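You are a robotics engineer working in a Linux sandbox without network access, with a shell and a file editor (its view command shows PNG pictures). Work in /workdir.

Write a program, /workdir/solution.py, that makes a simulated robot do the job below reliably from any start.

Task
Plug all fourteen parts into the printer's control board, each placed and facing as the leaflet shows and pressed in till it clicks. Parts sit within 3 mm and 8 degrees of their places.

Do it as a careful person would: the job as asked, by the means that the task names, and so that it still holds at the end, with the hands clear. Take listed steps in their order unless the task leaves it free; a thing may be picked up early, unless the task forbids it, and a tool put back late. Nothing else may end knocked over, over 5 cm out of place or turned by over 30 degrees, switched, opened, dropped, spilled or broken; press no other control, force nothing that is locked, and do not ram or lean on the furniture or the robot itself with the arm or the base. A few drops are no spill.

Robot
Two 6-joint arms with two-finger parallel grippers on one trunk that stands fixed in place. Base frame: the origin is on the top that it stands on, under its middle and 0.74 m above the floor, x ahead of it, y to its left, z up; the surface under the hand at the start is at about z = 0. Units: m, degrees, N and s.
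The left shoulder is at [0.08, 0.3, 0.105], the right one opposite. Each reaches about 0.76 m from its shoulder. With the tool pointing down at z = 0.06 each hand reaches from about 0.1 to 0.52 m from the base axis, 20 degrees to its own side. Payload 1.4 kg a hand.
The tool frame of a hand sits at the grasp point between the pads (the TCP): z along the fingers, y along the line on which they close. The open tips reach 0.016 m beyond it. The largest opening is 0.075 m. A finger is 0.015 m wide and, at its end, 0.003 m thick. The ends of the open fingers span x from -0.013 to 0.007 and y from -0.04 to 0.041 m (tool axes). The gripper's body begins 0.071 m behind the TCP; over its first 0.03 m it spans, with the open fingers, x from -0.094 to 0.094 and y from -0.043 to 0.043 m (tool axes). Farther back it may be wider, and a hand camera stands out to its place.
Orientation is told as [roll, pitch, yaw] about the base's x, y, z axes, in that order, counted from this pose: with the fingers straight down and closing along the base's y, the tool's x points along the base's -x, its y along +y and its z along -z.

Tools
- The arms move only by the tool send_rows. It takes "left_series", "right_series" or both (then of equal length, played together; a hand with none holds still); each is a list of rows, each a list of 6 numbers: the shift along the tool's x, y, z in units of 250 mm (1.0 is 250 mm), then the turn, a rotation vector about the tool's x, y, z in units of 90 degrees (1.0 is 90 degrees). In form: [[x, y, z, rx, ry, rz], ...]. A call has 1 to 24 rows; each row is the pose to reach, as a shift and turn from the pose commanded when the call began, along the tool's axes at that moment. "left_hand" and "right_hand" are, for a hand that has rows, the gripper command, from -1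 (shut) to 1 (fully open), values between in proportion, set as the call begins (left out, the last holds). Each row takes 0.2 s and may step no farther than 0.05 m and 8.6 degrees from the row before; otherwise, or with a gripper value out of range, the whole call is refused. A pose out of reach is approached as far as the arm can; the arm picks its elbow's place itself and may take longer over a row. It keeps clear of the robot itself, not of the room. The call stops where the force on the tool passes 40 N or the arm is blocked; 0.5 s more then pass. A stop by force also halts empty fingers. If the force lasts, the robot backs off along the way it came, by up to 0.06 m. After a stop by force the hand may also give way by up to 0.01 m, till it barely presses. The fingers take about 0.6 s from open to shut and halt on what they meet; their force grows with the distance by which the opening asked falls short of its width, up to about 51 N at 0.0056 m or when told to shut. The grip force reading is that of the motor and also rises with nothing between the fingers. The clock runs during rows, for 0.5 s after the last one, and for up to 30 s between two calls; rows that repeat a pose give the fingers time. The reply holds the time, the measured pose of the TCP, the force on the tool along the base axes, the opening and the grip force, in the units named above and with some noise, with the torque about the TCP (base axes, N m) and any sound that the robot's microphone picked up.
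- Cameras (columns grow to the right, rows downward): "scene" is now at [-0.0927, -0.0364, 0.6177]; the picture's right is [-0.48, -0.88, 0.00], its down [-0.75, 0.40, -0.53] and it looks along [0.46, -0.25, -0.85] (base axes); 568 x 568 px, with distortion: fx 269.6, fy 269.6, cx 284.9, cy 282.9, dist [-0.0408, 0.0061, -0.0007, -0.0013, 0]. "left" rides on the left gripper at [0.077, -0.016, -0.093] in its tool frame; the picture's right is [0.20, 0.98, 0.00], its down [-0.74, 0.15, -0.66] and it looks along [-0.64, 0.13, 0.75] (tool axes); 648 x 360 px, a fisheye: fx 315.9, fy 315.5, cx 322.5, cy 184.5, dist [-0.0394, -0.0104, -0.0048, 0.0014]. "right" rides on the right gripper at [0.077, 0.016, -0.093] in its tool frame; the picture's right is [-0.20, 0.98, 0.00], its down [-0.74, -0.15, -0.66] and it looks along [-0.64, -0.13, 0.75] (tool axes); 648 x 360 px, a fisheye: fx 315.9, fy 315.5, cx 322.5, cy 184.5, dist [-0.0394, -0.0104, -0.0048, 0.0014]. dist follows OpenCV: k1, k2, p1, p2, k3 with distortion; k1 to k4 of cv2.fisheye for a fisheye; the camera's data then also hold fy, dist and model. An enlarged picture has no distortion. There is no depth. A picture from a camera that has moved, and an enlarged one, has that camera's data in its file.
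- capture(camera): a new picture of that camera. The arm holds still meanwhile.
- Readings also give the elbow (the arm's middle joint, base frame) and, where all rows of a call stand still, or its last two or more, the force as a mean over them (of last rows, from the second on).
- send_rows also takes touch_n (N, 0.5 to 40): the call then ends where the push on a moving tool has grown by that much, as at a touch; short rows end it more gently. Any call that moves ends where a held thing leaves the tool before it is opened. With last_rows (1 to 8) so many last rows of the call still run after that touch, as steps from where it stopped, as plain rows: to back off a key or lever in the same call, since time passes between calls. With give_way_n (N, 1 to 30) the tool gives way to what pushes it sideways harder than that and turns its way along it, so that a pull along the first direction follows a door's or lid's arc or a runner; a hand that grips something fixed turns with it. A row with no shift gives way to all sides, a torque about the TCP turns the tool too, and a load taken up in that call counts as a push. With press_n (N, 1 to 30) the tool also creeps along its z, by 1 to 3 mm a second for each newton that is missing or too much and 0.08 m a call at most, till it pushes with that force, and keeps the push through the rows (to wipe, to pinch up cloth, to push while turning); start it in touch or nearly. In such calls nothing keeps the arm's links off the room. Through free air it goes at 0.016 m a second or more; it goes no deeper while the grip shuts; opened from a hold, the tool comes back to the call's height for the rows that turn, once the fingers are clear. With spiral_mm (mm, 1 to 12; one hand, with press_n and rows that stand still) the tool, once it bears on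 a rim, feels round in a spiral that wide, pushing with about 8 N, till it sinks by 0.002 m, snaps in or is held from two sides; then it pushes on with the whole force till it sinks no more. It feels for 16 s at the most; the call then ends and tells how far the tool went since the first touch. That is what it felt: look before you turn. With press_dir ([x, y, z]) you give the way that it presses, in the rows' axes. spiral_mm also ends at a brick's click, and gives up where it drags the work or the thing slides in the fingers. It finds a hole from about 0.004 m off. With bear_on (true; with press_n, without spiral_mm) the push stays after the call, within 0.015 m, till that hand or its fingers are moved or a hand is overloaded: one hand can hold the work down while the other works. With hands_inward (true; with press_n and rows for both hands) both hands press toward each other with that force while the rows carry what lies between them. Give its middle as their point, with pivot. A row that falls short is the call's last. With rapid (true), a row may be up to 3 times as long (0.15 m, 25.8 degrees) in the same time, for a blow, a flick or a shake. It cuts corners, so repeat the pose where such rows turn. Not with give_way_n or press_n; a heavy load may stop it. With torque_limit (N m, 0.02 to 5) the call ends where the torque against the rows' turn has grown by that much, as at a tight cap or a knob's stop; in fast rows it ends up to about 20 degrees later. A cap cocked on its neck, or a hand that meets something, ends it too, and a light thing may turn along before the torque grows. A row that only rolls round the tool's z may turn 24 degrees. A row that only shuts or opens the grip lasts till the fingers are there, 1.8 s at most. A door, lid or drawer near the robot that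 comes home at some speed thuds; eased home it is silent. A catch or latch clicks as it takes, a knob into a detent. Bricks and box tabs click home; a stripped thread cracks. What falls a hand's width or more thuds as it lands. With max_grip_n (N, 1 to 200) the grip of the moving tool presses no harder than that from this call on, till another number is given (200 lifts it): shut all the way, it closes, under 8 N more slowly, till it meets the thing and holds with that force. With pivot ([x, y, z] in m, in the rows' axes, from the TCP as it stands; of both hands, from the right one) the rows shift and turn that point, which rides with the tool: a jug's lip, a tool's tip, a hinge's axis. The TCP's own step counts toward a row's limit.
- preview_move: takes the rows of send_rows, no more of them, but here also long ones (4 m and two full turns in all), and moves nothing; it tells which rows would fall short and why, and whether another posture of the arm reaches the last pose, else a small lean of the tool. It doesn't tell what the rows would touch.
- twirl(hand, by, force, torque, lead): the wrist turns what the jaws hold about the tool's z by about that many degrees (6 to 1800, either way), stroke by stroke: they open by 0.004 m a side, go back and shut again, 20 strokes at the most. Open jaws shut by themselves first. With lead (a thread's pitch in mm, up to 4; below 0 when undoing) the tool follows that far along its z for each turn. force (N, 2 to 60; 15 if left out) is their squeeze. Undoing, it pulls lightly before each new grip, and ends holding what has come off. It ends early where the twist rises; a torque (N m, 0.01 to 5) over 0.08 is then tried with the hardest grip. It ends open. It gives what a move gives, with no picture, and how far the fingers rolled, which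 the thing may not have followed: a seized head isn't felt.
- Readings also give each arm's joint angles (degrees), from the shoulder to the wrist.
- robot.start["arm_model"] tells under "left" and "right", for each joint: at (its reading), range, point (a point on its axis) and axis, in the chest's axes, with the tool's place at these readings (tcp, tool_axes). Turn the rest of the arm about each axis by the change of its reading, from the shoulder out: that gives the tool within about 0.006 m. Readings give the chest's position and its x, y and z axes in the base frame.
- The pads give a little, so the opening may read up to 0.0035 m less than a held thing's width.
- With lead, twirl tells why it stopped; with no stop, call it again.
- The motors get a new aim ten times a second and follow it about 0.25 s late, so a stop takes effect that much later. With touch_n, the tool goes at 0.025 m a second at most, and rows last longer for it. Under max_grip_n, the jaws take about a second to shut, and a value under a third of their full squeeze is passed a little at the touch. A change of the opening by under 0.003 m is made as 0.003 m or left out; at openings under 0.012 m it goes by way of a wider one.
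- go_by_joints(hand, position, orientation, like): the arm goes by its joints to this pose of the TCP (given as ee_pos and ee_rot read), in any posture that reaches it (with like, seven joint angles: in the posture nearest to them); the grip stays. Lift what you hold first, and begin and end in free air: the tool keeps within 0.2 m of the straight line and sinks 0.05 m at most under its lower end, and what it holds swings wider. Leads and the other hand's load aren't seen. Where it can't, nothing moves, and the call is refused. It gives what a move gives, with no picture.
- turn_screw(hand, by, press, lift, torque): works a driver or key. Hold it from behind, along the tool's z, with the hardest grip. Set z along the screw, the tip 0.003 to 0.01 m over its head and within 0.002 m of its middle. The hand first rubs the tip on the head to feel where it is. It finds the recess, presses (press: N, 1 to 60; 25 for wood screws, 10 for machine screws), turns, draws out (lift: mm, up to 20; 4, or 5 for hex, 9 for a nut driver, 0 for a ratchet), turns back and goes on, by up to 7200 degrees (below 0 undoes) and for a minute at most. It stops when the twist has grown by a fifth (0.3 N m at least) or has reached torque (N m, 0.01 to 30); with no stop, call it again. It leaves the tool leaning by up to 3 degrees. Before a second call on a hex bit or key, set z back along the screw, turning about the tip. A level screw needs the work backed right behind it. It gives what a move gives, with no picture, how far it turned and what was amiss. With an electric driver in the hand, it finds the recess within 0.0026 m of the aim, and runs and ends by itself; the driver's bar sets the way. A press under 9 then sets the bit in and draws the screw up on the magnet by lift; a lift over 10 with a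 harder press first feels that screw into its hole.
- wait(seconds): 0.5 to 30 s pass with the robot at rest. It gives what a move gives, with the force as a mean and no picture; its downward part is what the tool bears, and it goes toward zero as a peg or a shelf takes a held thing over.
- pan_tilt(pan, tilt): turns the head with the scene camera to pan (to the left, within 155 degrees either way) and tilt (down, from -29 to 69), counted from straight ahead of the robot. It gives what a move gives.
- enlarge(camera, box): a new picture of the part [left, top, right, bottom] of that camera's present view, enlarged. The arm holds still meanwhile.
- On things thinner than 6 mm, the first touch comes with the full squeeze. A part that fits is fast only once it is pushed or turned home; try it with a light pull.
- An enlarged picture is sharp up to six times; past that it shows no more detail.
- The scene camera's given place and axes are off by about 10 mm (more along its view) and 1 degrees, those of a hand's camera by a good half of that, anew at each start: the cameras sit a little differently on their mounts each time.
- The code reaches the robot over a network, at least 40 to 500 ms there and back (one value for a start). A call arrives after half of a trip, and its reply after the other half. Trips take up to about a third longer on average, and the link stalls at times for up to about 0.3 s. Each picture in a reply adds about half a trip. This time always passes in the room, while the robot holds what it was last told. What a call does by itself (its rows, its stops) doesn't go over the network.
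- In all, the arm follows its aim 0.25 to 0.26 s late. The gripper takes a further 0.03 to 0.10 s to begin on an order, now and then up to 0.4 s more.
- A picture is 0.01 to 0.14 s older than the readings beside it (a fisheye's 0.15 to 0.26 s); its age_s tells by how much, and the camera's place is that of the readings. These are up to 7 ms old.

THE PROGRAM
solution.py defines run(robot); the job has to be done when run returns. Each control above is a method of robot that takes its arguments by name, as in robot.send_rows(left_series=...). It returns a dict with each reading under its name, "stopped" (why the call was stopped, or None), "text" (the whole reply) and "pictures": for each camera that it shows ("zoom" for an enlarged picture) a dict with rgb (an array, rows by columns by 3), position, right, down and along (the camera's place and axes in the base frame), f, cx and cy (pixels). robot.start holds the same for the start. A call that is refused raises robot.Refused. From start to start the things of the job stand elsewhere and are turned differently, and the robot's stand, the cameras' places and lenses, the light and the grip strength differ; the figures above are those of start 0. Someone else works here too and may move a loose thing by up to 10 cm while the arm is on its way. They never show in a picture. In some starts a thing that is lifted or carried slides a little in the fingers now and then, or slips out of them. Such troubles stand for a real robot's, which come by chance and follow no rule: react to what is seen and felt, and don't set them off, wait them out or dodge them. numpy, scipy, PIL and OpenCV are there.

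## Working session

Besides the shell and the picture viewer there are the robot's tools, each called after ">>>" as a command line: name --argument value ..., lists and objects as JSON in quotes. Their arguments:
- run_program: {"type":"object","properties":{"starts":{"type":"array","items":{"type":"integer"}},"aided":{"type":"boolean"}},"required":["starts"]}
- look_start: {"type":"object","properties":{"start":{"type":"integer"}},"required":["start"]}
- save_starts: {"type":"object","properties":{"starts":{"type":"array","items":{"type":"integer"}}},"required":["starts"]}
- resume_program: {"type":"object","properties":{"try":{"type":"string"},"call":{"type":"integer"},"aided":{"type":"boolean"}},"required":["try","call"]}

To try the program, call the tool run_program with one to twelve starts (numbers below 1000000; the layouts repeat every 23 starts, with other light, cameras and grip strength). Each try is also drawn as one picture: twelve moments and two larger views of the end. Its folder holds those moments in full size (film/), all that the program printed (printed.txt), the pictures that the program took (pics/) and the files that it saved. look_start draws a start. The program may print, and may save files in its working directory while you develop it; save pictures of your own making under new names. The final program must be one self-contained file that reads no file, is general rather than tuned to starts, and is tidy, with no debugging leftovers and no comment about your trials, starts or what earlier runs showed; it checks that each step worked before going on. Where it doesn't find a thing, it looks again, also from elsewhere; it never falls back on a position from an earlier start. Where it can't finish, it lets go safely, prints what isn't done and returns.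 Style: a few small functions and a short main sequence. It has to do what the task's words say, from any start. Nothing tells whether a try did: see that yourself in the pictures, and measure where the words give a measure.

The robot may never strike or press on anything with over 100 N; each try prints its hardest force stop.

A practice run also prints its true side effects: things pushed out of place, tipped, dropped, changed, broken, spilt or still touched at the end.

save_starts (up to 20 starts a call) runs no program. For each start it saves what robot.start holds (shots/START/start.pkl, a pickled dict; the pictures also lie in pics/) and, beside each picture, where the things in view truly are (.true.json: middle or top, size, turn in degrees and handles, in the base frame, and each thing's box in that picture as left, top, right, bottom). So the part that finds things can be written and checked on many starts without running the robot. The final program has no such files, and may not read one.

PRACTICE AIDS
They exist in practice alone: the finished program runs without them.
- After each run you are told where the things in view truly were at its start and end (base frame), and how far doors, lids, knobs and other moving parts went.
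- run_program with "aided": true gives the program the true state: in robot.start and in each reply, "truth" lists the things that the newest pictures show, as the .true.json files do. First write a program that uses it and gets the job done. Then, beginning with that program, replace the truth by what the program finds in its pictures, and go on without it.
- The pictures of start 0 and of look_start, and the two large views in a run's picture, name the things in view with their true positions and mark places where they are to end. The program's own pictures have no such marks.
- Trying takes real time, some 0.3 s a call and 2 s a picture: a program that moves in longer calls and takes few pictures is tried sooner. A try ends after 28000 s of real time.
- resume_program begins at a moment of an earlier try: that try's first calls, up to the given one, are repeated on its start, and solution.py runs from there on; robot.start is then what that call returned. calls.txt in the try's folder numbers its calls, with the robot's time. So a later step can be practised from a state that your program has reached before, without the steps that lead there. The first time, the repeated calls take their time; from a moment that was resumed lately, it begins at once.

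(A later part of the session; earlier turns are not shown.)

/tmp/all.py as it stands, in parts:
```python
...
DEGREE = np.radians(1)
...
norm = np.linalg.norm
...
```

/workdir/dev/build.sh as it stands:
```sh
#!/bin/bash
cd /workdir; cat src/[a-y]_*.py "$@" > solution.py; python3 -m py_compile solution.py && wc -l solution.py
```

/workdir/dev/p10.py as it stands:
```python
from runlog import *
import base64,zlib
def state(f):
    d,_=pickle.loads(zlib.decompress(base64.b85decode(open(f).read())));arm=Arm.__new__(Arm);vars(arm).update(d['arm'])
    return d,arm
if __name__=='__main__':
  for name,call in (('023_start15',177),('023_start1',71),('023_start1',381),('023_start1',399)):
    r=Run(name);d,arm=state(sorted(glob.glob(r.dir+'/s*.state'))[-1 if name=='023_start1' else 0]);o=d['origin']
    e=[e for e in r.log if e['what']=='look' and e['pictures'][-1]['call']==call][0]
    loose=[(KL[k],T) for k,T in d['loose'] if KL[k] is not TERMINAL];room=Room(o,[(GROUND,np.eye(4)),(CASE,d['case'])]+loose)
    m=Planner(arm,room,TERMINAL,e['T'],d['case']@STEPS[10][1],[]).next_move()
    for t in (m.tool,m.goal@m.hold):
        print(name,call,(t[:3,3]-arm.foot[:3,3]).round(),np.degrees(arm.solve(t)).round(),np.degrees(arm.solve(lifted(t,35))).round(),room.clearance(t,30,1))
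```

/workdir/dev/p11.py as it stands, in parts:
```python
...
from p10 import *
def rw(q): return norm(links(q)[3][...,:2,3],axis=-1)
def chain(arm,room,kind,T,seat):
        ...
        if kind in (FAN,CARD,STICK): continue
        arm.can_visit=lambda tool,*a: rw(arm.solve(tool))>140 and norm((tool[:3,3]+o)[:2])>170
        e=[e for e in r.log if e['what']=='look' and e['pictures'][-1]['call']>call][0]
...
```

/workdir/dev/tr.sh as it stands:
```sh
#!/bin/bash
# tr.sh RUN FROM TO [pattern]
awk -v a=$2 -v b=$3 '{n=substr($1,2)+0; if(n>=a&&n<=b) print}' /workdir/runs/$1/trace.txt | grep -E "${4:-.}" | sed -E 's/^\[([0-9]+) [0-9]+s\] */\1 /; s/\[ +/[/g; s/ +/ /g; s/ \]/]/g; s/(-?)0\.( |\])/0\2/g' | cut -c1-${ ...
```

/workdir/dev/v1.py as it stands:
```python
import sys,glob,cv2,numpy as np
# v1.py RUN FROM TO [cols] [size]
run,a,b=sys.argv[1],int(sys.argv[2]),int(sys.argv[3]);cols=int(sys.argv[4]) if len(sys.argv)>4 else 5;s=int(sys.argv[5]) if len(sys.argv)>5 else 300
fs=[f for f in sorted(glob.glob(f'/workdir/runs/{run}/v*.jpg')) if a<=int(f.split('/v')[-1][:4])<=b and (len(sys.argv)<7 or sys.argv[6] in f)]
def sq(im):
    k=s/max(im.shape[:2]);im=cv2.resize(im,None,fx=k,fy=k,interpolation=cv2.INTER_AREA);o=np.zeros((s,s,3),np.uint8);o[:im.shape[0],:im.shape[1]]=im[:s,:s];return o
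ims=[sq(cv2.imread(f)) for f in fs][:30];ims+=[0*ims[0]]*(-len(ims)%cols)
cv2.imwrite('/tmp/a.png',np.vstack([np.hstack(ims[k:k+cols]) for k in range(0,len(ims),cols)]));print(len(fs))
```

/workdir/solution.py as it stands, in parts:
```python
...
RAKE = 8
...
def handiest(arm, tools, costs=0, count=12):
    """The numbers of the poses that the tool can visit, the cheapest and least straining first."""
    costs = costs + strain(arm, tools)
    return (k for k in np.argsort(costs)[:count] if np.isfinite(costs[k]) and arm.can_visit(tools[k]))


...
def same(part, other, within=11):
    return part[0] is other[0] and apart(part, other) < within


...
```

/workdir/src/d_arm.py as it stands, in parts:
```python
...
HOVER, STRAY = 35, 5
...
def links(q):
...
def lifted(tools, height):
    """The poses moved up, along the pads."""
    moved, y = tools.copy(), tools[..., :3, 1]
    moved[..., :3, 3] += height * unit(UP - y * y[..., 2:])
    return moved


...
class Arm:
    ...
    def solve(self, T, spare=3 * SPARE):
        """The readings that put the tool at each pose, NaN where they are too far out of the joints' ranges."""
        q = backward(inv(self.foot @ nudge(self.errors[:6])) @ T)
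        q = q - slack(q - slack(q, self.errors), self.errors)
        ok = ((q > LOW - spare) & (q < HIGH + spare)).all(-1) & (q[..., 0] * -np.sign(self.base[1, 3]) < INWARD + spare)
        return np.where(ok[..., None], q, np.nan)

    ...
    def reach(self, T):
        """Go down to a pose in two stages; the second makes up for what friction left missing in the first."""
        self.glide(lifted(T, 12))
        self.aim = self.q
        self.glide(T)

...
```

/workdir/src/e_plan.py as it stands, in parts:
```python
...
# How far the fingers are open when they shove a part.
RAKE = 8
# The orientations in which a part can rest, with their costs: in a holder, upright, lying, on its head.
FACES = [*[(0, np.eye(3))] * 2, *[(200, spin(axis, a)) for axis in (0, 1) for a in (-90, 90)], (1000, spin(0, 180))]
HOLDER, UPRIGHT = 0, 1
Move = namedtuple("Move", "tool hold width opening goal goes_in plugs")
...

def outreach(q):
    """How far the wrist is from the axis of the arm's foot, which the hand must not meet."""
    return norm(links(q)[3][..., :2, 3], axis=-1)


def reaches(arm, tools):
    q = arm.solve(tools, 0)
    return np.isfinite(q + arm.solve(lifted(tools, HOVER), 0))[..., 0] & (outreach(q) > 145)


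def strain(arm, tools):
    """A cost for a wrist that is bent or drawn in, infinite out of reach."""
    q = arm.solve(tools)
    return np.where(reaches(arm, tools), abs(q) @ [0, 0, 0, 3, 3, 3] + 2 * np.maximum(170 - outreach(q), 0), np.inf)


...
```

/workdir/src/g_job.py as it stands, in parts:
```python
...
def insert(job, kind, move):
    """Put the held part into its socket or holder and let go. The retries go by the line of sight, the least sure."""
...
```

```bash
cd /workdir; W=170 dev/tr.sh 032_start15 815 857 "look|plan|HITCH|hand|fingers|dip|wiggle|board"; cd dev; python3 v1.py 032_start15 830 857 3 400 ""
```

```text
815 fingers 33 -> 32.8 miss [-1.1 -1.4 3.2] shift [1.3 2.1 0] F [-0.4, -0.3, 1.9]
824 look blue fuse odds 641 per 2.3 at [-26. 259.6 10.7] moved [-1. -0.4 -0.8] up [0.0, -1.0, 0.0] turned 180 rested [0.4 -0.1 -0.7] lead 774 in 2
825 fingers 38 -> 37.7 miss [-0.4 0.4 -0.7] shift [0.7 0.1 0.6] F [-0.1, 0.5, -0.3]
827 plan 1s right UP x lean 40 40 pad [0 -5.4 13.9] width 19.0 open 33.0 to [14.4 270 10] q [34. 8. 32. 57. 39. -102.]
834 fingers 0 -> 17.7 miss [-0.1 -0.2 1.7] shift [0.8 0.7 0.1] F [1.3, 0.5, 1.1]
839 in hand [-0.2 0.6 0.2 0.4 -2.5 0.1] odds 341 per 2.1
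839 board [-2.7 0.4 0 0 0.1 0.2] 0.54 0.54 case [-0.4 0 -0.1]
843 dip miss [0.1 -0.5 -0.7]
845 wiggle 2.5 [0.4 -0.7 4.3] -> [-0.2 -0.5 -0.6] turn [0.3 0 -0.2]
847 fingers 33 -> 32.8 miss [0.4 -0.7 4.3] shift [-0.1 0.2 0.1] F [-1.4, 0.7, -0.4]
857 look blue fuse odds 366 per 1.9 at [9.7 269.6 26.5] moved [-6.3 -0.4 7.2] up [-0.0, 0.0, 1.0] turned 10 rested [-1.3 -0.1 2.8] lead 447 in 2
3
```

View /tmp/a.png

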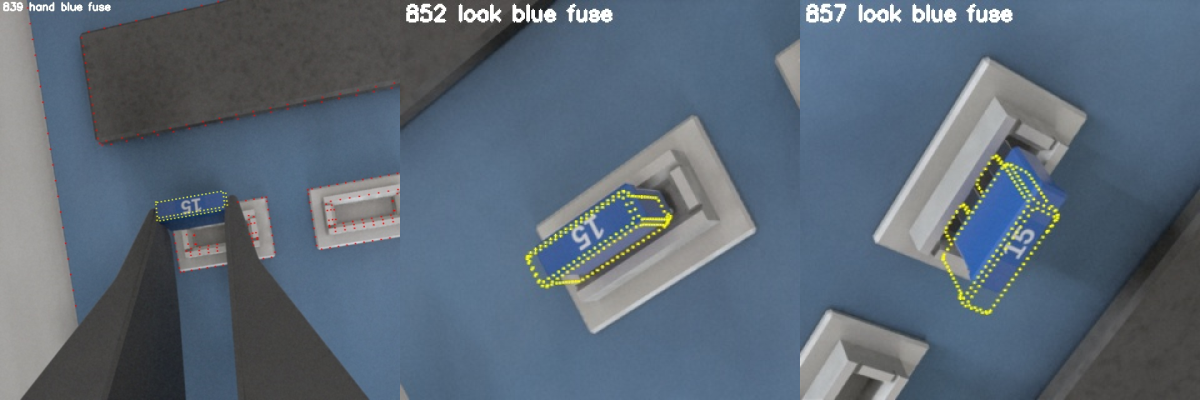

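```bash
cd /workdir
dev/build.sh dev/hooks.py; rm -rf old/src_v037; cp -r src old/src_v037; awk 'length>120{print FILENAME": "FNR}' src/*.py; python3 -m pyflakes solution.py 2>/dev/null | head; cd dev; timeout 500 python3 p11.py 032_start15 | cut -c1-110
```

```text
1865 solution.py
032_start15 stepper  L340/302[-65,-220] U368/184[-64,-220] P321/279
032_start15 stepper  L412/320[-65,-220] U165/370[-64,-220] P337/277
032_start15 stepper  L369/283[-45,280] U405/184[-64,-220] P321/279
032_start15 stepper  L412/320[-65,-220] U165/370[-64,-220] P337/284
032_start15 stepper  U269/348[-26,260] P311/292
032_start15 heater r L392/282[-45,280] U401/245[-24,260] P309/305
032_start15 red fuse L324/359[-65,-220] U373/219[16,270] P336/204
032_start15 blue fus L430/251[-25,260] U358/219[16,270] P336/194
032_start15 yellow f L233/318[-25,260] U358/219[16,270] P336/190
032_start15 terminal L164/254[-25,260] U392/205[-25,300] P334/147
032_start15 terminal L271/361[-45,280] U174/371[-44,279] P337/210
```

```bash
cd /workdir; cat > /tmp/e.py <<'EOF'
import sys; sys.path.insert(0,'/workdir/dev'); from sub import *
sub(E, '''def outreach(q):
    """How far the wrist is from the axis of the arm's foot, which the hand must not meet."""
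    return norm(links(q)[3][..., :2, 3], axis=-1)


def reaches(arm, tools):
    q = arm.solve(tools, 0)
    return np.isfinite(q + arm.solve(lifted(tools, HOVER), 0))[..., 0] & (outreach(q) > 145)
''', '''def reaches(arm, tools):
    q = arm.solve(tools, 0)
    return np.isfinite(q + arm.solve(lifted(tools, HOVER), 0))[..., 0] & (q[..., 2] < FOLDED)
''')
sub(E, '''    """A cost for a wrist that is bent or drawn in, infinite out of reach."""
    q = arm.solve(tools)
    return np.where(reaches(arm, tools), abs(q) @ [0, 0, 0, 3, 3, 3] + 2 * np.maximum(170 - outreach(q), 0), np.inf)
''', '''    """A cost for a bent wrist and a tightly folded elbow, infinite out of reach."""
    q = arm.solve(tools)
    fold = np.maximum((q[..., 2] - FOLDED) / DEGREE + 8, 0)
    return np.where(reaches(arm, tools), abs(q) @ [0, 0, 0, 3, 3, 3] + 7 * fold, np.inf)
''')
sub(E, '''RAKE = 8
''', '''RAKE = 8
# With the elbow folded farther than this, the hand comes too near the shoulder.
FOLDED = 63.5 * DEGREE
''')
sub('dev/p11.py', "def rw(q): return norm(links(q)[3][...,:2,3],axis=-1)", "def rw(q): return np.degrees(q[2])")
sub('dev/p11.py', "rw(arm.solve(tool))>140 and", "rw(arm.solve(tool))<63 and")
EOF
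python3 /tmp/e.py; dev/build.sh dev/hooks.py; rm -rf old/src_v037; cp -r src old/src_v037; cd dev; timeout 560 python3 p11.py 032_start15 032_start18 032_start17 032_start3| cut -c10-110
```

```text
1863 solution.py
15 stepper  L15/25[-65,-220] U15/55[-64,-220] P18/27
15 stepper  L-7/20[-65,-220] U60/14[-64,-220] P14/27
15 stepper  L7/29[-45,280] U3/55[-64,-220] P18/27
15 stepper  L-7/20[-65,-220] U60/14[-64,-220] P14/26
15 stepper  U29/14[-64,-220] P14/24
15 heater r L0/29[-45,280] U5/41[-24,260] P21/20
15 red fuse L20/10[-65,-220] U13/46[16,270] P14/42
15 blue fus L-12/36[-25,260] U18/46[16,270] P14/44
15 yellow f L41/21[-25,260] U18/46[16,270] P14/45
15 terminal L55/35[-25,260] U8/50[-25,300] P16/51
15 terminal L35/11[-65,280] U53/14[-44,279] P15/42
18 stepper  L2/17[-65,-220] U59/14[-64,-220] P11/23
18 stepper  L-6/30[-65,260] U55/53[-144,-220] P23/23
18 stepper  P25/32
18 stepper  L0/25[-25,260] U44/53[-144,-220] P23/22
18 stepper  U8/53[-144,-221] P23/20
18 heater r L11/17[-25,260] U59/19[-24,259] P19/16
18 red fuse U52/19[-45,260] P22/40
18 blue fus L-6/30[-65,280] U13/56[16,220] P22/41
18 yellow f U9/56[16,220] P22/41
18 terminal U54/14[-65,280] P28/41
18 terminal L48/28[-65,280] U14/41[-45,260] P35/41
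17 stepper  L-22/23[-65,240] U10/54[-64,260] P23/11
17 stepper  L7/21[-65,-220] U58/30[-64,-220] P19/13
17 stepper  L15/23[-65,240] U10/54[-64,260] P23/14
17 stepper  U0/17[-64,-219] P19/14
17 stepper  L-40/8[-65,240] U61/30[-64,-220] P19/14
17 heater r L-7/22[-65,240] U10/52[-64,240] P16/12
17 red fuse L-10/29[-65,-220] U17/32[16,270] P-8/28
17 blue fus L-4/22[-65,240] U8/32[16,270] P-8/31
17 yellow f L-25/22[-65,240] U8/32[16,270] P-8/33
17 terminal L33/14[-65,240] U58/9[-65,240] P21/32
17 terminal L30/13[-45,180] U50/44[-25,140] P36/35
3 stepper  U37/14[75,-238] P17/6
3 stepper  L-19/16[75,-260] U60/6[75,-239] P18/11
3 stepper  L-39/28[75,-240] U7/49[76,-240] P19/15
3 stepper  U-29/6[75,-238] P18/19
3 stepper  L-22/9[-65,140] U56/5[75,-239] P18/22
3 heater r U50/14[75,-178] P21/24
3 red fuse L-5/18[75,-240] U5/24[16,170] P-10/14
3 blue fus L-39/21[-45,160] U1/24[16,170] P-10/21
3 yellow f L0/14[-45,160] U1/24[16,170] P-10/27
3 terminal L57/28[35,-300] U32/42[35,-300] P33/23
3 terminal U44/12[75,-140] P32/31
```

>>> run_program --starts '[42,46,25,27,28,30,32,33,34,41,52,61]'

```text
start 42: the program ran to its end; ended at 2982 s after 1554 calls; force stops 1, the hardest at 40 N; side effects: none; picture: runs/037_start42/film.png
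truly, at the start (base frame, m): stepper driver middle [0.298, -0.007, 0.011], turned 116.0 degrees; stepper driver middle [0.36, -0.038, 0.016], turned 118.0 degrees; stepper driver middle [0.404, -0.296, 0.016], turned 29.0 degrees; stepper driver middle [0.39, -0.176, 0.016], turned 17.0 degrees; stepper driver middle [0.403, -0.344, 0.016], turned -23.0 degrees; red blade fuse middle [0.41, -0.248, 0.011], turned 83.0 degrees; blue blade fuse middle [0.296, -0.065, 0.012], turned 127.0 degrees; yellow blade fuse middle [0.43, -0.182, 0.011], turned -128.0 degrees; terminal block middle [0.15, -0.139, 0.012], turned 0.0 degrees; terminal block middle [0.166, -0.07, 0.015], turned -160.0 degrees; heater relay middle [0.393, -0.546, 0.016], turned -141.0 degrees; wireless card middle [0.268, -0.52, 0.027], turned -90.0 degrees; firmware stick middle [0.213, -0.52, 0.031], turned -90.0 degrees; board fan middle [0.268, -0.605, 0.02], turned -90.0 degrees; drop off tray middle [0.458, 0.27, 0.03], turned -90.0 degrees; electronics board middle [0.298, -0.35, 0.01], turned -90.0 degrees
truly, at the end (base frame, m): stepper driver middle [0.3, -0.364, 0.035], turned -90.0 degrees; stepper driver middle [0.3, -0.394, 0.035], turned -90.0 degrees; stepper driver middle [0.3, -0.274, 0.035], turned -90.0 degrees; stepper driver middle [0.3, -0.334, 0.035], turned -90.0 degrees; stepper driver middle [0.3, -0.304, 0.035], turned -89.0 degrees; red blade fuse middle [0.255, -0.272, 0.033], turned -90.0 degrees; blue blade fuse middle [0.255, -0.308, 0.033], turned 91.0 degrees; yellow blade fuse middle [0.255, -0.344, 0.033], turned 90.0 degrees; terminal block middle [0.211, -0.278, 0.033], turned -90.0 degrees; terminal block middle [0.211, -0.324, 0.033], turned -90.0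 degrees; heater relay middle [0.3, -0.431, 0.038], turned -89.0 degrees; wireless card middle [0.211, -0.372, 0.04], turned -90.0 degrees; firmware stick middle [0.211, -0.422, 0.045], turned -90.0 degrees; board fan middle [0.255, -0.406, 0.038], turned -90.0 degrees; drop off tray middle [0.458, 0.27, 0.03], turned -90.0 degrees; control board case middle [0.258, -0.35, 0.023], turned -90.0 degrees
14 of 14 parts clicked home.
step3+ step3+ step3+ step5+(412:stopped in row 1 (;472:part has slid in f) step1+ heat3+ red6+(760:fingers didn't get) blue3+ yell3+ boar1+ term3+ term6+(1279:stopped in row 7 (;1419:part doesn't go in) wire1+ firm1+ | sim 2982 real 2913 s

start 46: the program ran to its end; ended at 3430 s after 1498 calls; force stops 0; side effects: none; picture: runs/037_start46/film.png
truly, at the start (base frame, m): stepper driver middle [0.365, -0.029, 0.016], turned 32.0 degrees; stepper driver middle [0.27, -0.057, 0.019], turned 84.0 degrees; stepper driver middle [0.26, -0.17, 0.021], turned 180.0 degrees; stepper driver middle [0.234, -0.209, 0.016], turned -167.0 degrees; stepper driver middle [0.426, -0.382, 0.016], turned -50.0 degrees; red blade fuse middle [0.376, -0.205, 0.011], turned 104.0 degrees; blue blade fuse middle [0.182, -0.032, 0.011], turned 150.0 degrees; yellow blade fuse middle [0.355, -0.469, 0.011], turned 95.0 degrees; terminal block middle [0.134, -0.134, 0.007], turned 107.0 degrees; terminal block middle [0.137, -0.086, 0.007], turned -145.0 degrees; heater relay middle [0.376, -0.247, 0.016], turned -113.0 degrees; wireless card middle [0.268, -0.52, 0.027], turned -90.0 degrees; firmware stick middle [0.213, -0.52, 0.031], turned -90.0 degrees; board fan middle [0.268, -0.605, 0.02], turned -90.0 degrees; drop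 off tray middle [0.458, 0.27, 0.03], turned -90.0 degrees; electronics board middle [0.298, -0.35, 0.01], turned -90.0 degrees
truly, at the end (base frame, m): stepper driver middle [0.3, -0.394, 0.035], turned -91.0 degrees; stepper driver middle [0.3, -0.364, 0.035], turned -89.0 degrees; stepper driver middle [0.3, -0.304, 0.035], turned -90.0 degrees; stepper driver middle [0.301, -0.274, 0.035], turned -90.0 degrees; stepper driver middle [0.3, -0.334, 0.035], turned -90.0 degrees; red blade fuse middle [0.256, -0.272, 0.033], turned -90.0 degrees; blue blade fuse middle [0.255, -0.308, 0.033], turned 90.0 degrees; yellow blade fuse middle [0.255, -0.344, 0.033], turned 90.0 degrees; terminal block middle [0.212, -0.278, 0.033], turned -91.0 degrees; terminal block middle [0.211, -0.324, 0.033], turned -90.0 degrees; heater relay middle [0.3, -0.431, 0.038], turned 90.0 degrees; wireless card middle [0.211, -0.372, 0.04], turned -90.0 degrees; firmware stick middle [0.211, -0.422, 0.044], turned -90.0 degrees; board fan middle [0.255, -0.406, 0.038], turned -90.0 degrees; drop off tray middle [0.458, 0.27, 0.03], turned -90.0 degrees; control board case middle [0.258, -0.35, 0.023], turned -90.0 degrees
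14 of 14 parts clicked home.
step3+ step3+ step3+ step3+ step3+ heat2+ red6--+(777:part doesn't go in) blue5+ yell3+ boar1+ term3+ term3+ wire1+ firm1+ | sim 3430 real 3229 s

start 25: the program ran to its end; ended at 2633 s after 1220 calls; force stops 0; side effects: none; picture: runs/037_start25/film.png
truly, at the start (base frame, m): stepper driver middle [0.297, -0.03, 0.016], turned -104.0 degrees; stepper driver middle [0.434, -0.046, 0.016], turned 82.0 degrees; stepper driver middle [0.387, -0.139, 0.022], turned 9.0 degrees; stepper driver middle [0.465, -0.137, 0.016], turned 100.0 degrees; stepper driver middle [0.349, -0.159, 0.016], turned -69.0 degrees; red blade fuse middle [0.472, -0.096, 0.011], turned -66.0 degrees; blue blade fuse middle [0.267, 0.047, 0.003], turned 24.0 degrees; yellow blade fuse middle [0.303, -0.148, 0.011], turned 96.0 degrees; terminal block middle [0.15, -0.161, 0.007], turned -141.0 degrees; terminal block middle [0.199, -0.118, 0.012], turned -19.0 degrees; heater relay middle [0.455, -0.201, 0.016], turned -54.0 degrees; wireless card middle [0.318, -0.47, 0.027], turned -90.0 degrees; firmware stick middle [0.263, -0.47, 0.031], turned -90.0 degrees; board fan middle [0.318, -0.555, 0.02], turned -90.0 degrees; electronics board middle [0.348, -0.3, 0.01], turned -90.0 degrees; control board case middle [0.308, -0.3, 0.023], turned -90.0 degrees
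truly, at the end (base frame, m): stepper driver middle [0.35, -0.344, 0.035], turned -89.0 degrees; stepper driver middle [0.35, -0.314, 0.035], turned -90.0 degrees; stepper driver middle [0.35, -0.254, 0.035], turned -90.0 degrees; stepper driver middle [0.35, -0.284, 0.035], turned -90.0 degrees; stepper driver middle [0.35, -0.224, 0.035], turned -90.0 degrees; red blade fuse middle [0.305, -0.222, 0.033], turned 90.0 degrees; blue blade fuse middle [0.305, -0.258, 0.033], turned 90.0 degrees; yellow blade fuse middle [0.305, -0.294, 0.033], turned 90.0 degrees; terminal block middle [0.261, -0.274, 0.033], turned -90.0 degrees; terminal block middle [0.261, -0.228, 0.033], turned -89.0 degrees; heater relay middle [0.35, -0.381, 0.038], turned 90.0 degrees; wireless card middle [0.261, -0.322, 0.04], turned -90.0 degrees; firmware stick middle [0.261, -0.372, 0.044], turned -90.0 degrees; board fan middle [0.305, -0.356, 0.038], turned -90.0 degrees; drop off tray middle [0.508, 0.32, 0.03], turned -90.0 degrees; control board case middle [0.308, -0.3, 0.023], turned -90.0 degrees
14 of 14 parts clicked home.
step3+ step3+ step2+ step3+ step2+ heat2+ red3+ blue3+ yell3+ boar1+ term3+ term3+ wire1+ firm1+ | sim 2633 real 2462 s

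start 27: the program ran to its end; ended at 2422 s after 1271 calls; force stops 0; side effects: none; picture: runs/037_start27/film.png
truly, at the start (base frame, m): stepper driver middle [0.451, -0.032, 0.016], turned -66.0 degrees; stepper driver middle [0.345, -0.053, 0.016], turned 177.0 degrees; stepper driver middle [0.446, -0.327, 0.016], turned -148.0 degrees; stepper driver middle [0.469, -0.184, 0.016], turned 142.0 degrees; stepper driver middle [0.312, -0.115, 0.021], turned 161.0 degrees; red blade fuse middle [0.352, -0.11, 0.011], turned -180.0 degrees; blue blade fuse middle [0.22, -0.01, 0.011], turned 168.0 degrees; yellow blade fuse middle [0.422, -0.26, 0.011], turned 80.0 degrees; terminal block middle [0.191, -0.091, 0.007], turned -114.0 degrees; terminal block middle [0.191, -0.038, 0.007], turned 80.0 degrees; heater relay middle [0.428, -0.127, 0.016], turned -150.0 degrees; wireless card middle [0.318, -0.47, 0.027], turned -90.0 degrees; firmware stick middle [0.263, -0.47, 0.031], turned -90.0 degrees; board fan middle [0.318, -0.555, 0.02], turned -90.0 degrees; electronics board middle [0.348, -0.3, 0.01], turned -90.0 degrees; control board case middle [0.308, -0.3, 0.023], turned -90.0 degrees
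truly, at the end (base frame, m): stepper driver middle [0.35, -0.344, 0.035], turned -90.0 degrees; stepper driver middle [0.35, -0.314, 0.035], turned -90.0 degrees; stepper driver middle [0.35, -0.254, 0.035], turned -90.0 degrees; stepper driver middle [0.35, -0.284, 0.035], turned -90.0 degrees; stepper driver middle [0.35, -0.224, 0.035], turned -90.0 degrees; red blade fuse middle [0.305, -0.222, 0.033], turned 90.0 degrees; blue blade fuse middle [0.305, -0.258, 0.033], turned 90.0 degrees; yellow blade fuse middle [0.305, -0.294, 0.033], turned 90.0 degrees; terminal block middle [0.261, -0.228, 0.033], turned -90.0 degrees; terminal block middle [0.261, -0.274, 0.033], turned -91.0 degrees; heater relay middle [0.35, -0.381, 0.038], turned 90.0 degrees; wireless card middle [0.261, -0.322, 0.04], turned -90.0 degrees; firmware stick middle [0.261, -0.372, 0.044], turned -90.0 degrees; board fan middle [0.305, -0.356, 0.038], turned -90.0 degrees; drop off tray middle [0.508, 0.32, 0.03], turned -90.0 degrees; control board case middle [0.308, -0.3, 0.023], turned -90.0 degrees
14 of 14 parts clicked home.
step2+ step3+ step3+ step3+ step3+ heat3+ red3+ blue3+ yell3+ boar1+ term3+ term3+ wire1+ firm1+ | sim 2422 real 2363 s

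start 28: the program ran to its end; ended at 2974 s after 1438 calls; force stops 0; side effects: none; picture: runs/037_start28/film.png
truly, at the start (base frame, m): stepper driver middle [0.376, -0.042, 0.016], turned 9.0 degrees; stepper driver middle [0.411, -0.06, 0.016], turned -129.0 degrees; stepper driver middle [0.393, -0.171, 0.016], turned -77.0 degrees; stepper driver middle [0.292, -0.214, 0.016], turned -134.0 degrees; stepper driver middle [0.38, -0.265, 0.016], turned -30.0 degrees; red blade fuse middle [0.362, -0.361, 0.011], turned 147.0 degrees; blue blade fuse middle [0.4, -0.117, 0.011], turned 61.0 degrees; yellow blade fuse middle [0.368, -0.398, 0.011], turned -41.0 degrees; terminal block middle [0.213, -0.159, 0.015], turned 130.0 degrees; terminal block middle [0.143, -0.07, 0.007], turned -173.0 degrees; heater relay middle [0.338, -0.488, 0.016], turned 162.0 degrees; wireless card middle [0.268, -0.52, 0.027], turned -90.0 degrees; firmware stick middle [0.213, -0.52, 0.031], turned -90.0 degrees; board fan middle [0.268, -0.605, 0.02], turned -90.0 degrees; drop off tray middle [0.458, 0.27, 0.03], turned -90.0 degrees; electronics board middle [0.298, -0.35, 0.01], turned -90.0 degrees
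truly, at the end (base frame, m): stepper driver middle [0.3, -0.274, 0.035], turned -90.0 degrees; stepper driver middle [0.3, -0.394, 0.035], turned -90.0 degrees; stepper driver middle [0.3, -0.364, 0.035], turned -90.0 degrees; stepper driver middle [0.3, -0.334, 0.035], turned -90.0 degrees; stepper driver middle [0.3, -0.304, 0.035], turned -90.0 degrees; red blade fuse middle [0.255, -0.272, 0.033], turned 91.0 degrees; blue blade fuse middle [0.255, -0.308, 0.033], turned 91.0 degrees; yellow blade fuse middle [0.255, -0.344, 0.033], turned 91.0 degrees; terminal block middle [0.211, -0.278, 0.033], turned -90.0 degrees; terminal block middle [0.211, -0.324, 0.033], turned -90.0 degrees; heater relay middle [0.3, -0.431, 0.038], turned 90.0 degrees; wireless card middle [0.211, -0.372, 0.04], turned -89.0 degrees; firmware stick middle [0.211, -0.421, 0.044], turned -90.0 degrees; board fan middle [0.255, -0.406, 0.038], turned -90.0 degrees; drop off tray middle [0.458, 0.27, 0.03], turned -90.0 degrees; control board case middle [0.258, -0.35, 0.023], turned -90.0 degrees
14 of 14 parts clicked home.
step5+(86:part doesn't come ) step3+ step3+ step3+ step2+ heat3+ red3+ blue3+ yell3+ boar1+ term3+ term4---+(1306:part doesn't go in) wire1+ firm1+ | sim 2974 real 2828 s

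start 30: the program ran to its end; ended at 2988 s after 1297 calls; force stops 0; side effects: none; picture: runs/037_start30/film.png
truly, at the start (base frame, m): stepper driver middle [0.396, -0.037, 0.016], turned 96.0 degrees; stepper driver middle [0.255, -0.088, 0.017], turned -177.0 degrees; stepper driver middle [0.417, -0.287, 0.016], turned -76.0 degrees; stepper driver middle [0.384, -0.148, 0.016], turned 31.0 degrees; stepper driver middle [0.238, -0.213, 0.016], turned 155.0 degrees; red blade fuse middle [0.43, -0.143, 0.011], turned 14.0 degrees; blue blade fuse middle [0.287, -0.003, 0.003], turned 31.0 degrees; yellow blade fuse middle [0.294, -0.155, 0.011], turned 76.0 degrees; terminal block middle [0.134, -0.074, 0.007], turned 32.0 degrees; terminal block middle [0.179, -0.11, 0.015], turned 102.0 degrees; heater relay middle [0.365, -0.419, 0.016], turned 20.0 degrees; wireless card middle [0.268, -0.52, 0.027], turned -90.0 degrees; firmware stick middle [0.213, -0.52, 0.031], turned -90.0 degrees; board fan middle [0.268, -0.605, 0.02], turned -90.0 degrees; drop off tray middle [0.458, 0.27, 0.03], turned -90.0 degrees; electronics board middle [0.298, -0.35, 0.01], turned -90.0 degrees
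truly, at the end (base frame, m): stepper driver middle [0.3, -0.394, 0.035], turned -90.0 degrees; stepper driver middle [0.3, -0.364, 0.035], turned -90.0 degrees; stepper driver middle [0.3, -0.304, 0.035], turned -90.0 degrees; stepper driver middle [0.3, -0.334, 0.035], turned -90.0 degrees; stepper driver middle [0.3, -0.274, 0.035], turned -90.0 degrees; red blade fuse middle [0.255, -0.272, 0.033], turned 90.0 degrees; blue blade fuse middle [0.255, -0.308, 0.033], turned 91.0 degrees; yellow blade fuse middle [0.255, -0.344, 0.033], turned 90.0 degrees; terminal block middle [0.211, -0.324, 0.033], turned -90.0 degrees; terminal block middle [0.211, -0.278, 0.033], turned -90.0 degrees; heater relay middle [0.3, -0.431, 0.038], turned -90.0 degrees; wireless card middle [0.211, -0.372, 0.04], turned -90.0 degrees; firmware stick middle [0.211, -0.422, 0.044], turned -90.0 degrees; board fan middle [0.255, -0.406, 0.038], turned -90.0 degrees; drop off tray middle [0.458, 0.27, 0.03], turned -90.0 degrees; control board case middle [0.258, -0.35, 0.023], turned -90.0 degrees
14 of 14 parts clicked home.
step3+ step3+ step3+ step2+ step3+ heat2+ red3+ blue3+ yell4+(905:part has slid in f) boar1+ term3+ term3-+ wire1+ firm1+ | sim 2987 real 2769 s

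start 32: the program ran to its end; ended at 2410 s after 1273 calls; force stops 1, the hardest at 72 N; side effects: none; picture: runs/037_start32/film.png
truly, at the start (base frame, m): stepper driver middle [0.176, -0.055, 0.016], turned -53.0 degrees; stepper driver middle [0.222, -0.039, 0.016], turned 23.0 degrees; stepper driver middle [0.233, -0.169, 0.016], turned 2.0 degrees; stepper driver middle [0.379, -0.288, 0.016], turned 142.0 degrees; stepper driver middle [0.382, -0.209, 0.016], turned 146.0 degrees; red blade fuse middle [0.37, -0.352, 0.011], turned 74.0 degrees; blue blade fuse middle [0.261, -0.053, 0.012], turned -47.0 degrees; yellow blade fuse middle [0.428, -0.294, 0.011], turned -57.0 degrees; terminal block middle [0.139, -0.145, 0.01], turned 77.0 degrees; terminal block middle [0.186, -0.187, 0.015], turned 88.0 degrees; heater relay middle [0.381, -0.447, 0.016], turned -161.0 degrees; wireless card middle [0.268, -0.52, 0.027], turned -90.0 degrees; firmware stick middle [0.213, -0.52, 0.031], turned -90.0 degrees; board fan middle [0.268, -0.605, 0.02], turned -90.0 degrees; drop off tray middle [0.458, 0.27, 0.03], turned -90.0 degrees; electronics board middle [0.298, -0.35, 0.01], turned -90.0 degrees
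truly, at the end (base frame, m): stepper driver middle [0.3, -0.364, 0.035], turned -90.0 degrees; stepper driver middle [0.3, -0.394, 0.035], turned -89.0 degrees; stepper driver middle [0.3, -0.334, 0.035], turned -90.0 degrees; stepper driver middle [0.3, -0.274, 0.035], turned -90.0 degrees; stepper driver middle [0.3, -0.304, 0.035], turned -90.0 degrees; red blade fuse middle [0.255, -0.272, 0.033], turned 91.0 degrees; blue blade fuse middle [0.255, -0.308, 0.033], turned 91.0 degrees; yellow blade fuse middle [0.255, -0.344, 0.033], turned 91.0 degrees; terminal block middle [0.211, -0.324, 0.033], turned -90.0 degrees; terminal block middle [0.211, -0.278, 0.033], turned -90.0 degrees; heater relay middle [0.3, -0.431, 0.038], turned -90.0 degrees; wireless card middle [0.211, -0.372, 0.04], turned -90.0 degrees; firmware stick middle [0.211, -0.422, 0.044], turned -90.0 degrees; board fan middle [0.255, -0.406, 0.038], turned -90.0 degrees; drop off tray middle [0.458, 0.27, 0.03], turned -90.0 degrees; control board case middle [0.258, -0.35, 0.023], turned -90.0 degrees
14 of 14 parts clicked home.
step3+ step3+(210:stopped in row 1 () step3+ step2+ step3+ heat3+ red3+ blue3+ yell4+(955:part has slid in f) boar1+ term3+ term1+ wire1+ firm1+ | sim 2410 real 2467 s

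start 33: the program ran to its end; ended at 2986 s after 1313 calls; force stops 0; side effects: none; picture: runs/037_start33/film.png
truly, at the start (base frame, m): stepper driver middle [0.452, 0.083, 0.016], turned -107.0 degrees; stepper driver middle [0.338, 0.146, 0.008], turned 100.0 degrees; stepper driver middle [0.438, 0.023, 0.016], turned 143.0 degrees; stepper driver middle [0.427, -0.159, 0.016], turned -153.0 degrees; stepper driver middle [0.448, -0.223, 0.016], turned -88.0 degrees; red blade fuse middle [0.346, -0.011, 0.011], turned 168.0 degrees; blue blade fuse middle [0.352, 0.106, 0.011], turned -12.0 degrees; yellow blade fuse middle [0.444, -0.069, 0.011], turned 82.0 degrees; terminal block middle [0.195, -0.137, 0.007], turned -2.0 degrees; terminal block middle [0.266, -0.062, 0.015], turned -7.0 degrees; heater relay middle [0.467, -0.37, 0.016], turned 138.0 degrees; wireless card middle [0.318, -0.37, 0.027], turned -90.0 degrees; firmware stick middle [0.263, -0.37, 0.031], turned -90.0 degrees; board fan middle [0.318, -0.455, 0.02], turned -90.0 degrees; electronics board middle [0.348, -0.2, 0.01], turned -90.0 degrees; control board case middle [0.308, -0.2, 0.023], turned -90.0 degrees
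truly, at the end (base frame, m): stepper driver middle [0.349, -0.214, 0.035], turned -89.0 degrees; stepper driver middle [0.349, -0.244, 0.035], turned -90.0 degrees; stepper driver middle [0.349, -0.184, 0.035], turned -90.0 degrees; stepper driver middle [0.348, -0.124, 0.035], turned -89.0 degrees; stepper driver middle [0.349, -0.154, 0.035], turned -90.0 degrees; red blade fuse middle [0.303, -0.123, 0.033], turned 90.0 degrees; blue blade fuse middle [0.304, -0.159, 0.033], turned 90.0 degrees; yellow blade fuse middle [0.304, -0.194, 0.033], turned 90.0 degrees; terminal block middle [0.26, -0.175, 0.033], turned -90.0 degrees; terminal block middle [0.259, -0.129, 0.033], turned -90.0 degrees; heater relay middle [0.349, -0.281, 0.038], turned -89.0 degrees; wireless card middle [0.26, -0.223, 0.04], turned -90.0 degrees; firmware stick middle [0.26, -0.273, 0.044], turned -90.0 degrees; board fan middle [0.304, -0.257, 0.038], turned -90.0 degrees; drop off tray middle [0.508, 0.42, 0.03], turned -90.0 degrees
14 of 14 parts clicked home.
step3+ step3+ step4+(313:part has slid in f;350:fingers didn't get) step2+ step3+ heat3+ red3+ blue3+ yell3-+ boar1+ term3+ term2+ wire1+ firm1+ | sim 2986 real 2820 s

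start 34: the program ran to its end; ended at 2550 s after 1343 calls; force stops 0; side effects: none; picture: runs/037_start34/film.png
truly, at the start (base frame, m): stepper driver middle [0.355, -0.031, 0.019], turned -180.0 degrees; stepper driver middle [0.439, 0.016, 0.016], turned 56.0 degrees; stepper driver middle [0.355, -0.133, 0.019], turned 180.0 degrees; stepper driver middle [0.409, -0.146, 0.019], turned 0.0 degrees; stepper driver middle [0.477, -0.338, 0.016], turned -105.0 degrees; red blade fuse middle [0.423, -0.11, 0.011], turned 145.0 degrees; blue blade fuse middle [0.462, -0.063, 0.011], turned -19.0 degrees; yellow blade fuse middle [0.425, -0.416, 0.011], turned 179.0 degrees; terminal block middle [0.182, -0.19, 0.007], turned 131.0 degrees; terminal block middle [0.195, -0.065, 0.007], turned 3.0 degrees; heater relay middle [0.383, -0.521, 0.016], turned 162.0 degrees; wireless card middle [0.318, -0.47, 0.027], turned -90.0 degrees; firmware stick middle [0.263, -0.47, 0.031], turned -90.0 degrees; board fan middle [0.318, -0.555, 0.02], turned -90.0 degrees; drop off tray middle [0.508, 0.32, 0.03], turned -90.0 degrees; control board case middle [0.308, -0.3, 0.023], turned -90.0 degrees
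truly, at the end (base frame, m): stepper driver middle [0.35, -0.284, 0.035], turned -90.0 degrees; stepper driver middle [0.35, -0.314, 0.035], turned -90.0 degrees; stepper driver middle [0.35, -0.344, 0.035], turned -90.0 degrees; stepper driver middle [0.35, -0.224, 0.035], turned -89.0 degrees; stepper driver middle [0.35, -0.254, 0.035], turned -90.0 degrees; red blade fuse middle [0.305, -0.222, 0.033], turned 90.0 degrees; blue blade fuse middle [0.305, -0.258, 0.033], turned 91.0 degrees; yellow blade fuse middle [0.305, -0.294, 0.033], turned 90.0 degrees; terminal block middle [0.261, -0.228, 0.033], turned -90.0 degrees; terminal block middle [0.261, -0.274, 0.033], turned -90.0 degrees; heater relay middle [0.35, -0.381, 0.038], turned -90.0 degrees; wireless card middle [0.261, -0.322, 0.04], turned -89.0 degrees; firmware stick middle [0.261, -0.372, 0.044], turned -90.0 degrees; board fan middle [0.305, -0.356, 0.038], turned -90.0 degrees; drop off tray middle [0.508, 0.32, 0.03], turned -90.0 degrees; control board case middle [0.308, -0.3, 0.023], turned -90.0 degrees
14 of 14 parts clicked home.
step3+ step3+ step3+ step3+ step3+ heat3+ red4+ blue3+ yell3+ boar1+ term3+ term3+ wire1+ firm1+ | sim 2550 real 2404 s

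start 41: the program ran to its end; ended at 2727 s after 1249 calls; force stops 1, the hardest at 40 N; side effects: none; picture: runs/037_start41/film.png
truly, at the start (base frame, m): stepper driver middle [0.209, -0.028, 0.016], turned -48.0 degrees; stepper driver middle [0.282, -0.043, 0.016], turned -162.0 degrees; stepper driver middle [0.249, -0.126, 0.02], turned 172.0 degrees; stepper driver middle [0.404, -0.156, 0.016], turned -130.0 degrees; stepper driver middle [0.423, -0.365, 0.016], turned 109.0 degrees; red blade fuse middle [0.293, -0.161, 0.012], turned -94.0 degrees; blue blade fuse middle [0.383, -0.111, 0.011], turned 173.0 degrees; yellow blade fuse middle [0.418, -0.215, 0.011], turned -154.0 degrees; terminal block middle [0.224, -0.19, 0.015], turned -120.0 degrees; terminal block middle [0.168, -0.196, 0.015], turned 72.0 degrees; heater relay middle [0.422, -0.249, 0.016], turned -138.0 degrees; wireless card middle [0.268, -0.52, 0.027], turned -90.0 degrees; firmware stick middle [0.213, -0.52, 0.031], turned -90.0 degrees; board fan middle [0.268, -0.605, 0.02], turned -90.0 degrees; drop off tray middle [0.458, 0.27, 0.03], turned -90.0 degrees; electronics board middle [0.298, -0.35, 0.01], turned -90.0 degrees
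truly, at the end (base frame, m): stepper driver middle [0.3, -0.394, 0.035], turned -90.0 degrees; stepper driver middle [0.3, -0.364, 0.035], turned -90.0 degrees; stepper driver middle [0.3, -0.334, 0.035], turned -90.0 degrees; stepper driver middle [0.3, -0.304, 0.035], turned -90.0 degrees; stepper driver middle [0.3, -0.274, 0.035], turned -90.0 degrees; red blade fuse middle [0.255, -0.272, 0.033], turned 90.0 degrees; blue blade fuse middle [0.255, -0.308, 0.033], turned 90.0 degrees; yellow blade fuse middle [0.255, -0.344, 0.033], turned 89.0 degrees; terminal block middle [0.211, -0.278, 0.033], turned -91.0 degrees; terminal block middle [0.211, -0.324, 0.033], turned -90.0 degrees; heater relay middle [0.3, -0.431, 0.038], turned 90.0 degrees; wireless card middle [0.211, -0.372, 0.04], turned -89.0 degrees; firmware stick middle [0.211, -0.422, 0.044], turned -90.0 degrees; board fan middle [0.255, -0.406, 0.038], turned -90.0 degrees; drop off tray middle [0.458, 0.27, 0.03], turned -90.0 degrees; control board case middle [0.258, -0.35, 0.023], turned -90.0 degrees
14 of 14 parts clicked home.
step3+ step5+ step1+ step3+ step3+(516:stopped in row 1 () heat3+ red3+ blue3+ yell2+ boar1+ term2+ term3+ wire1+ firm1+ | sim 2726 real 2645 s

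start 52: the program ran to its end; ended at 4278 s after 1949 calls; force stops 0; side effects: none; picture: runs/037_start52/film.png
truly, at the start (base frame, m): stepper driver middle [0.338, -0.094, 0.022], turned -71.0 degrees; stepper driver middle [0.248, -0.007, 0.008], turned -23.0 degrees; stepper driver middle [0.4, -0.286, 0.016], turned -155.0 degrees; stepper driver middle [0.325, -0.13, 0.022], turned 80.0 degrees; stepper driver middle [0.362, -0.408, 0.016], turned -120.0 degrees; red blade fuse middle [0.408, -0.176, 0.011], turned 156.0 degrees; blue blade fuse middle [0.395, -0.105, 0.011], turned 93.0 degrees; yellow blade fuse middle [0.403, -0.342, 0.011], turned -120.0 degrees; terminal block middle [0.134, -0.14, 0.007], turned -116.0 degrees; heater relay middle [0.361, -0.538, 0.016], turned -118.0 degrees; wireless card middle [0.268, -0.52, 0.027], turned -90.0 degrees; firmware stick middle [0.213, -0.52, 0.031], turned -90.0 degrees; board fan middle [0.268, -0.605, 0.02], turned -90.0 degrees; drop off tray middle [0.458, 0.27, 0.03], turned -90.0 degrees; electronics board middle [0.298, -0.35, 0.01], turned -90.0 degrees; control board case middle [0.258, -0.35, 0.023], turned -90.0 degrees
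truly, at the end (base frame, m): stepper driver middle [0.3, -0.273, 0.035], turned -90.0 degrees; stepper driver middle [0.3, -0.393, 0.035], turned -90.0 degrees; stepper driver middle [0.3, -0.303, 0.035], turned -89.0 degrees; stepper driver middle [0.3, -0.363, 0.035], turned -90.0 degrees; stepper driver middle [0.3, -0.333, 0.035], turned -91.0 degrees; red blade fuse middle [0.255, -0.271, 0.033], turned 89.0 degrees; blue blade fuse middle [0.255, -0.308, 0.033], turned -91.0 degrees; yellow blade fuse middle [0.255, -0.344, 0.033], turned 89.0 degrees; terminal block middle [0.211, -0.278, 0.033], turned -90.0 degrees; terminal block middle [0.211, -0.324, 0.033], turned -91.0 degrees; heater relay middle [0.3, -0.43, 0.038], turned -90.0 degrees; wireless card middle [0.211, -0.372, 0.04], turned -89.0 degrees; firmware stick middle [0.211, -0.421, 0.044], turned -91.0 degrees; board fan middle [0.255, -0.406, 0.038], turned -90.0 degrees; drop off tray middle [0.458, 0.27, 0.03], turned -90.0 degrees; control board case middle [0.258, -0.35, 0.023], turned -90.0 degrees
14 of 14 parts clicked home.
step5---+(198:part doesn't go in) step4---+(429:part doesn't go in) step5---+(564:stopped in row 5 (;654:part doesn't go in) step3+ step4+(910:part has slid in f) heat2+ red3+ blue7--+(1281:part doesn't go in;1382:part has slid in f) yell3+ boar1+ term3S+ term4+ wire1+ firm1+ | sim 4278 real 4384 s

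start 61: the program ran to its end; ended at 1562 s after 781 calls; force stops 0; side effects: none; picture: runs/037_start61/film.png
truly, at the start (base frame, m): stepper driver middle [0.357, -0.059, 0.02], turned -8.0 degrees; stepper driver middle [0.208, -0.061, 0.016], turned 42.0 degrees; stepper driver middle [0.409, -0.23, 0.016], turned -2.0 degrees; stepper driver middle [0.365, -0.289, 0.016], turned -1.0 degrees; stepper driver middle [0.406, -0.502, 0.016], turned 175.0 degrees; red blade fuse middle [0.374, -0.137, 0.011], turned 149.0 degrees; blue blade fuse middle [0.293, -0.013, 0.007], turned 96.0 degrees; yellow blade fuse middle [0.295, -0.203, 0.011], turned -41.0 degrees; terminal block middle [0.14, -0.159, 0.01], turned -115.0 degrees; terminal block middle [0.113, -0.232, 0.007], turned -128.0 degrees; heater relay middle [0.423, -0.427, 0.016], turned -56.0 degrees; wireless card middle [0.268, -0.52, 0.027], turned -90.0 degrees; firmware stick middle [0.213, -0.52, 0.031], turned -90.0 degrees; board fan middle [0.268, -0.605, 0.02], turned -90.0 degrees; drop off tray middle [0.458, 0.27, 0.03], turned -90.0 degrees; electronics board middle [0.298, -0.35, 0.01], turned -90.0 degrees
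truly, at the end (base frame, m): stepper driver middle [0.3, -0.304, 0.035], turned -90.0 degrees; stepper driver middle [0.3, -0.274, 0.035], turned -90.0 degrees; stepper driver middle [0.3, -0.334, 0.035], turned -90.0 degrees; stepper driver middle [0.17, -0.588, 0.016], turned -86.0 degrees; stepper driver middle [0.405, -0.503, 0.016], turned 177.0 degrees; red blade fuse middle [0.374, -0.137, 0.011], turned 149.0 degrees; blue blade fuse middle [0.293, -0.012, 0.007], turned 94.0 degrees; yellow blade fuse middle [0.295, -0.203, 0.011], turned -41.0 degrees; terminal block middle [0.14, -0.159, 0.01], turned -115.0 degrees; terminal block middle [0.113, -0.232, 0.007], turned -128.0 degrees; heater relay middle [0.423, -0.427, 0.016], turned -57.0 degrees; wireless card middle [0.268, -0.52, 0.027], turned -90.0 degrees; firmware stick middle [0.213, -0.52, 0.031], turned -90.0 degrees; board fan middle [0.268, -0.605, 0.02], turned -90.0 degrees; drop off tray middle [0.458, 0.27, 0.03], turned -90.0 degrees; control board case middle [0.258, -0.35, 0.023], turned -90.0 degrees
3 of 14 parts clicked home.
Not plugged in: stepper driver, stepper driver, heater relay, red fuse, blue fuse, yellow fuse, board fan, terminal block, terminal block, wireless card, firmware stick
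step6+(65:part isn't there;158:part has slid in f) step4+(338:part doesn't come ;364:part isn't there;382:part isn't there) step3+(479:part doesn't come ;503:part isn't there;521:part isn't there) step6 FAILED(601:fingers can't get ;617:part isn't there;634:part isn't there;646:fingers can't get ) step0 FAILED heat0 FAILED red0 FAILED blue0 FAILED yell0 FAILED boar0 FAILED term0 FAILED term0 FAILED wire0 FAILED firm0 FAILED step0 FAILED step0 FAILED heat0 FAILED red0 FAILED blue0 FAILED yell0 FAILED boar0 FAILED term0 FAILED term0 FAILED wire0 FAILED firm0 FAILED | sim 1562 real 1657 s
```

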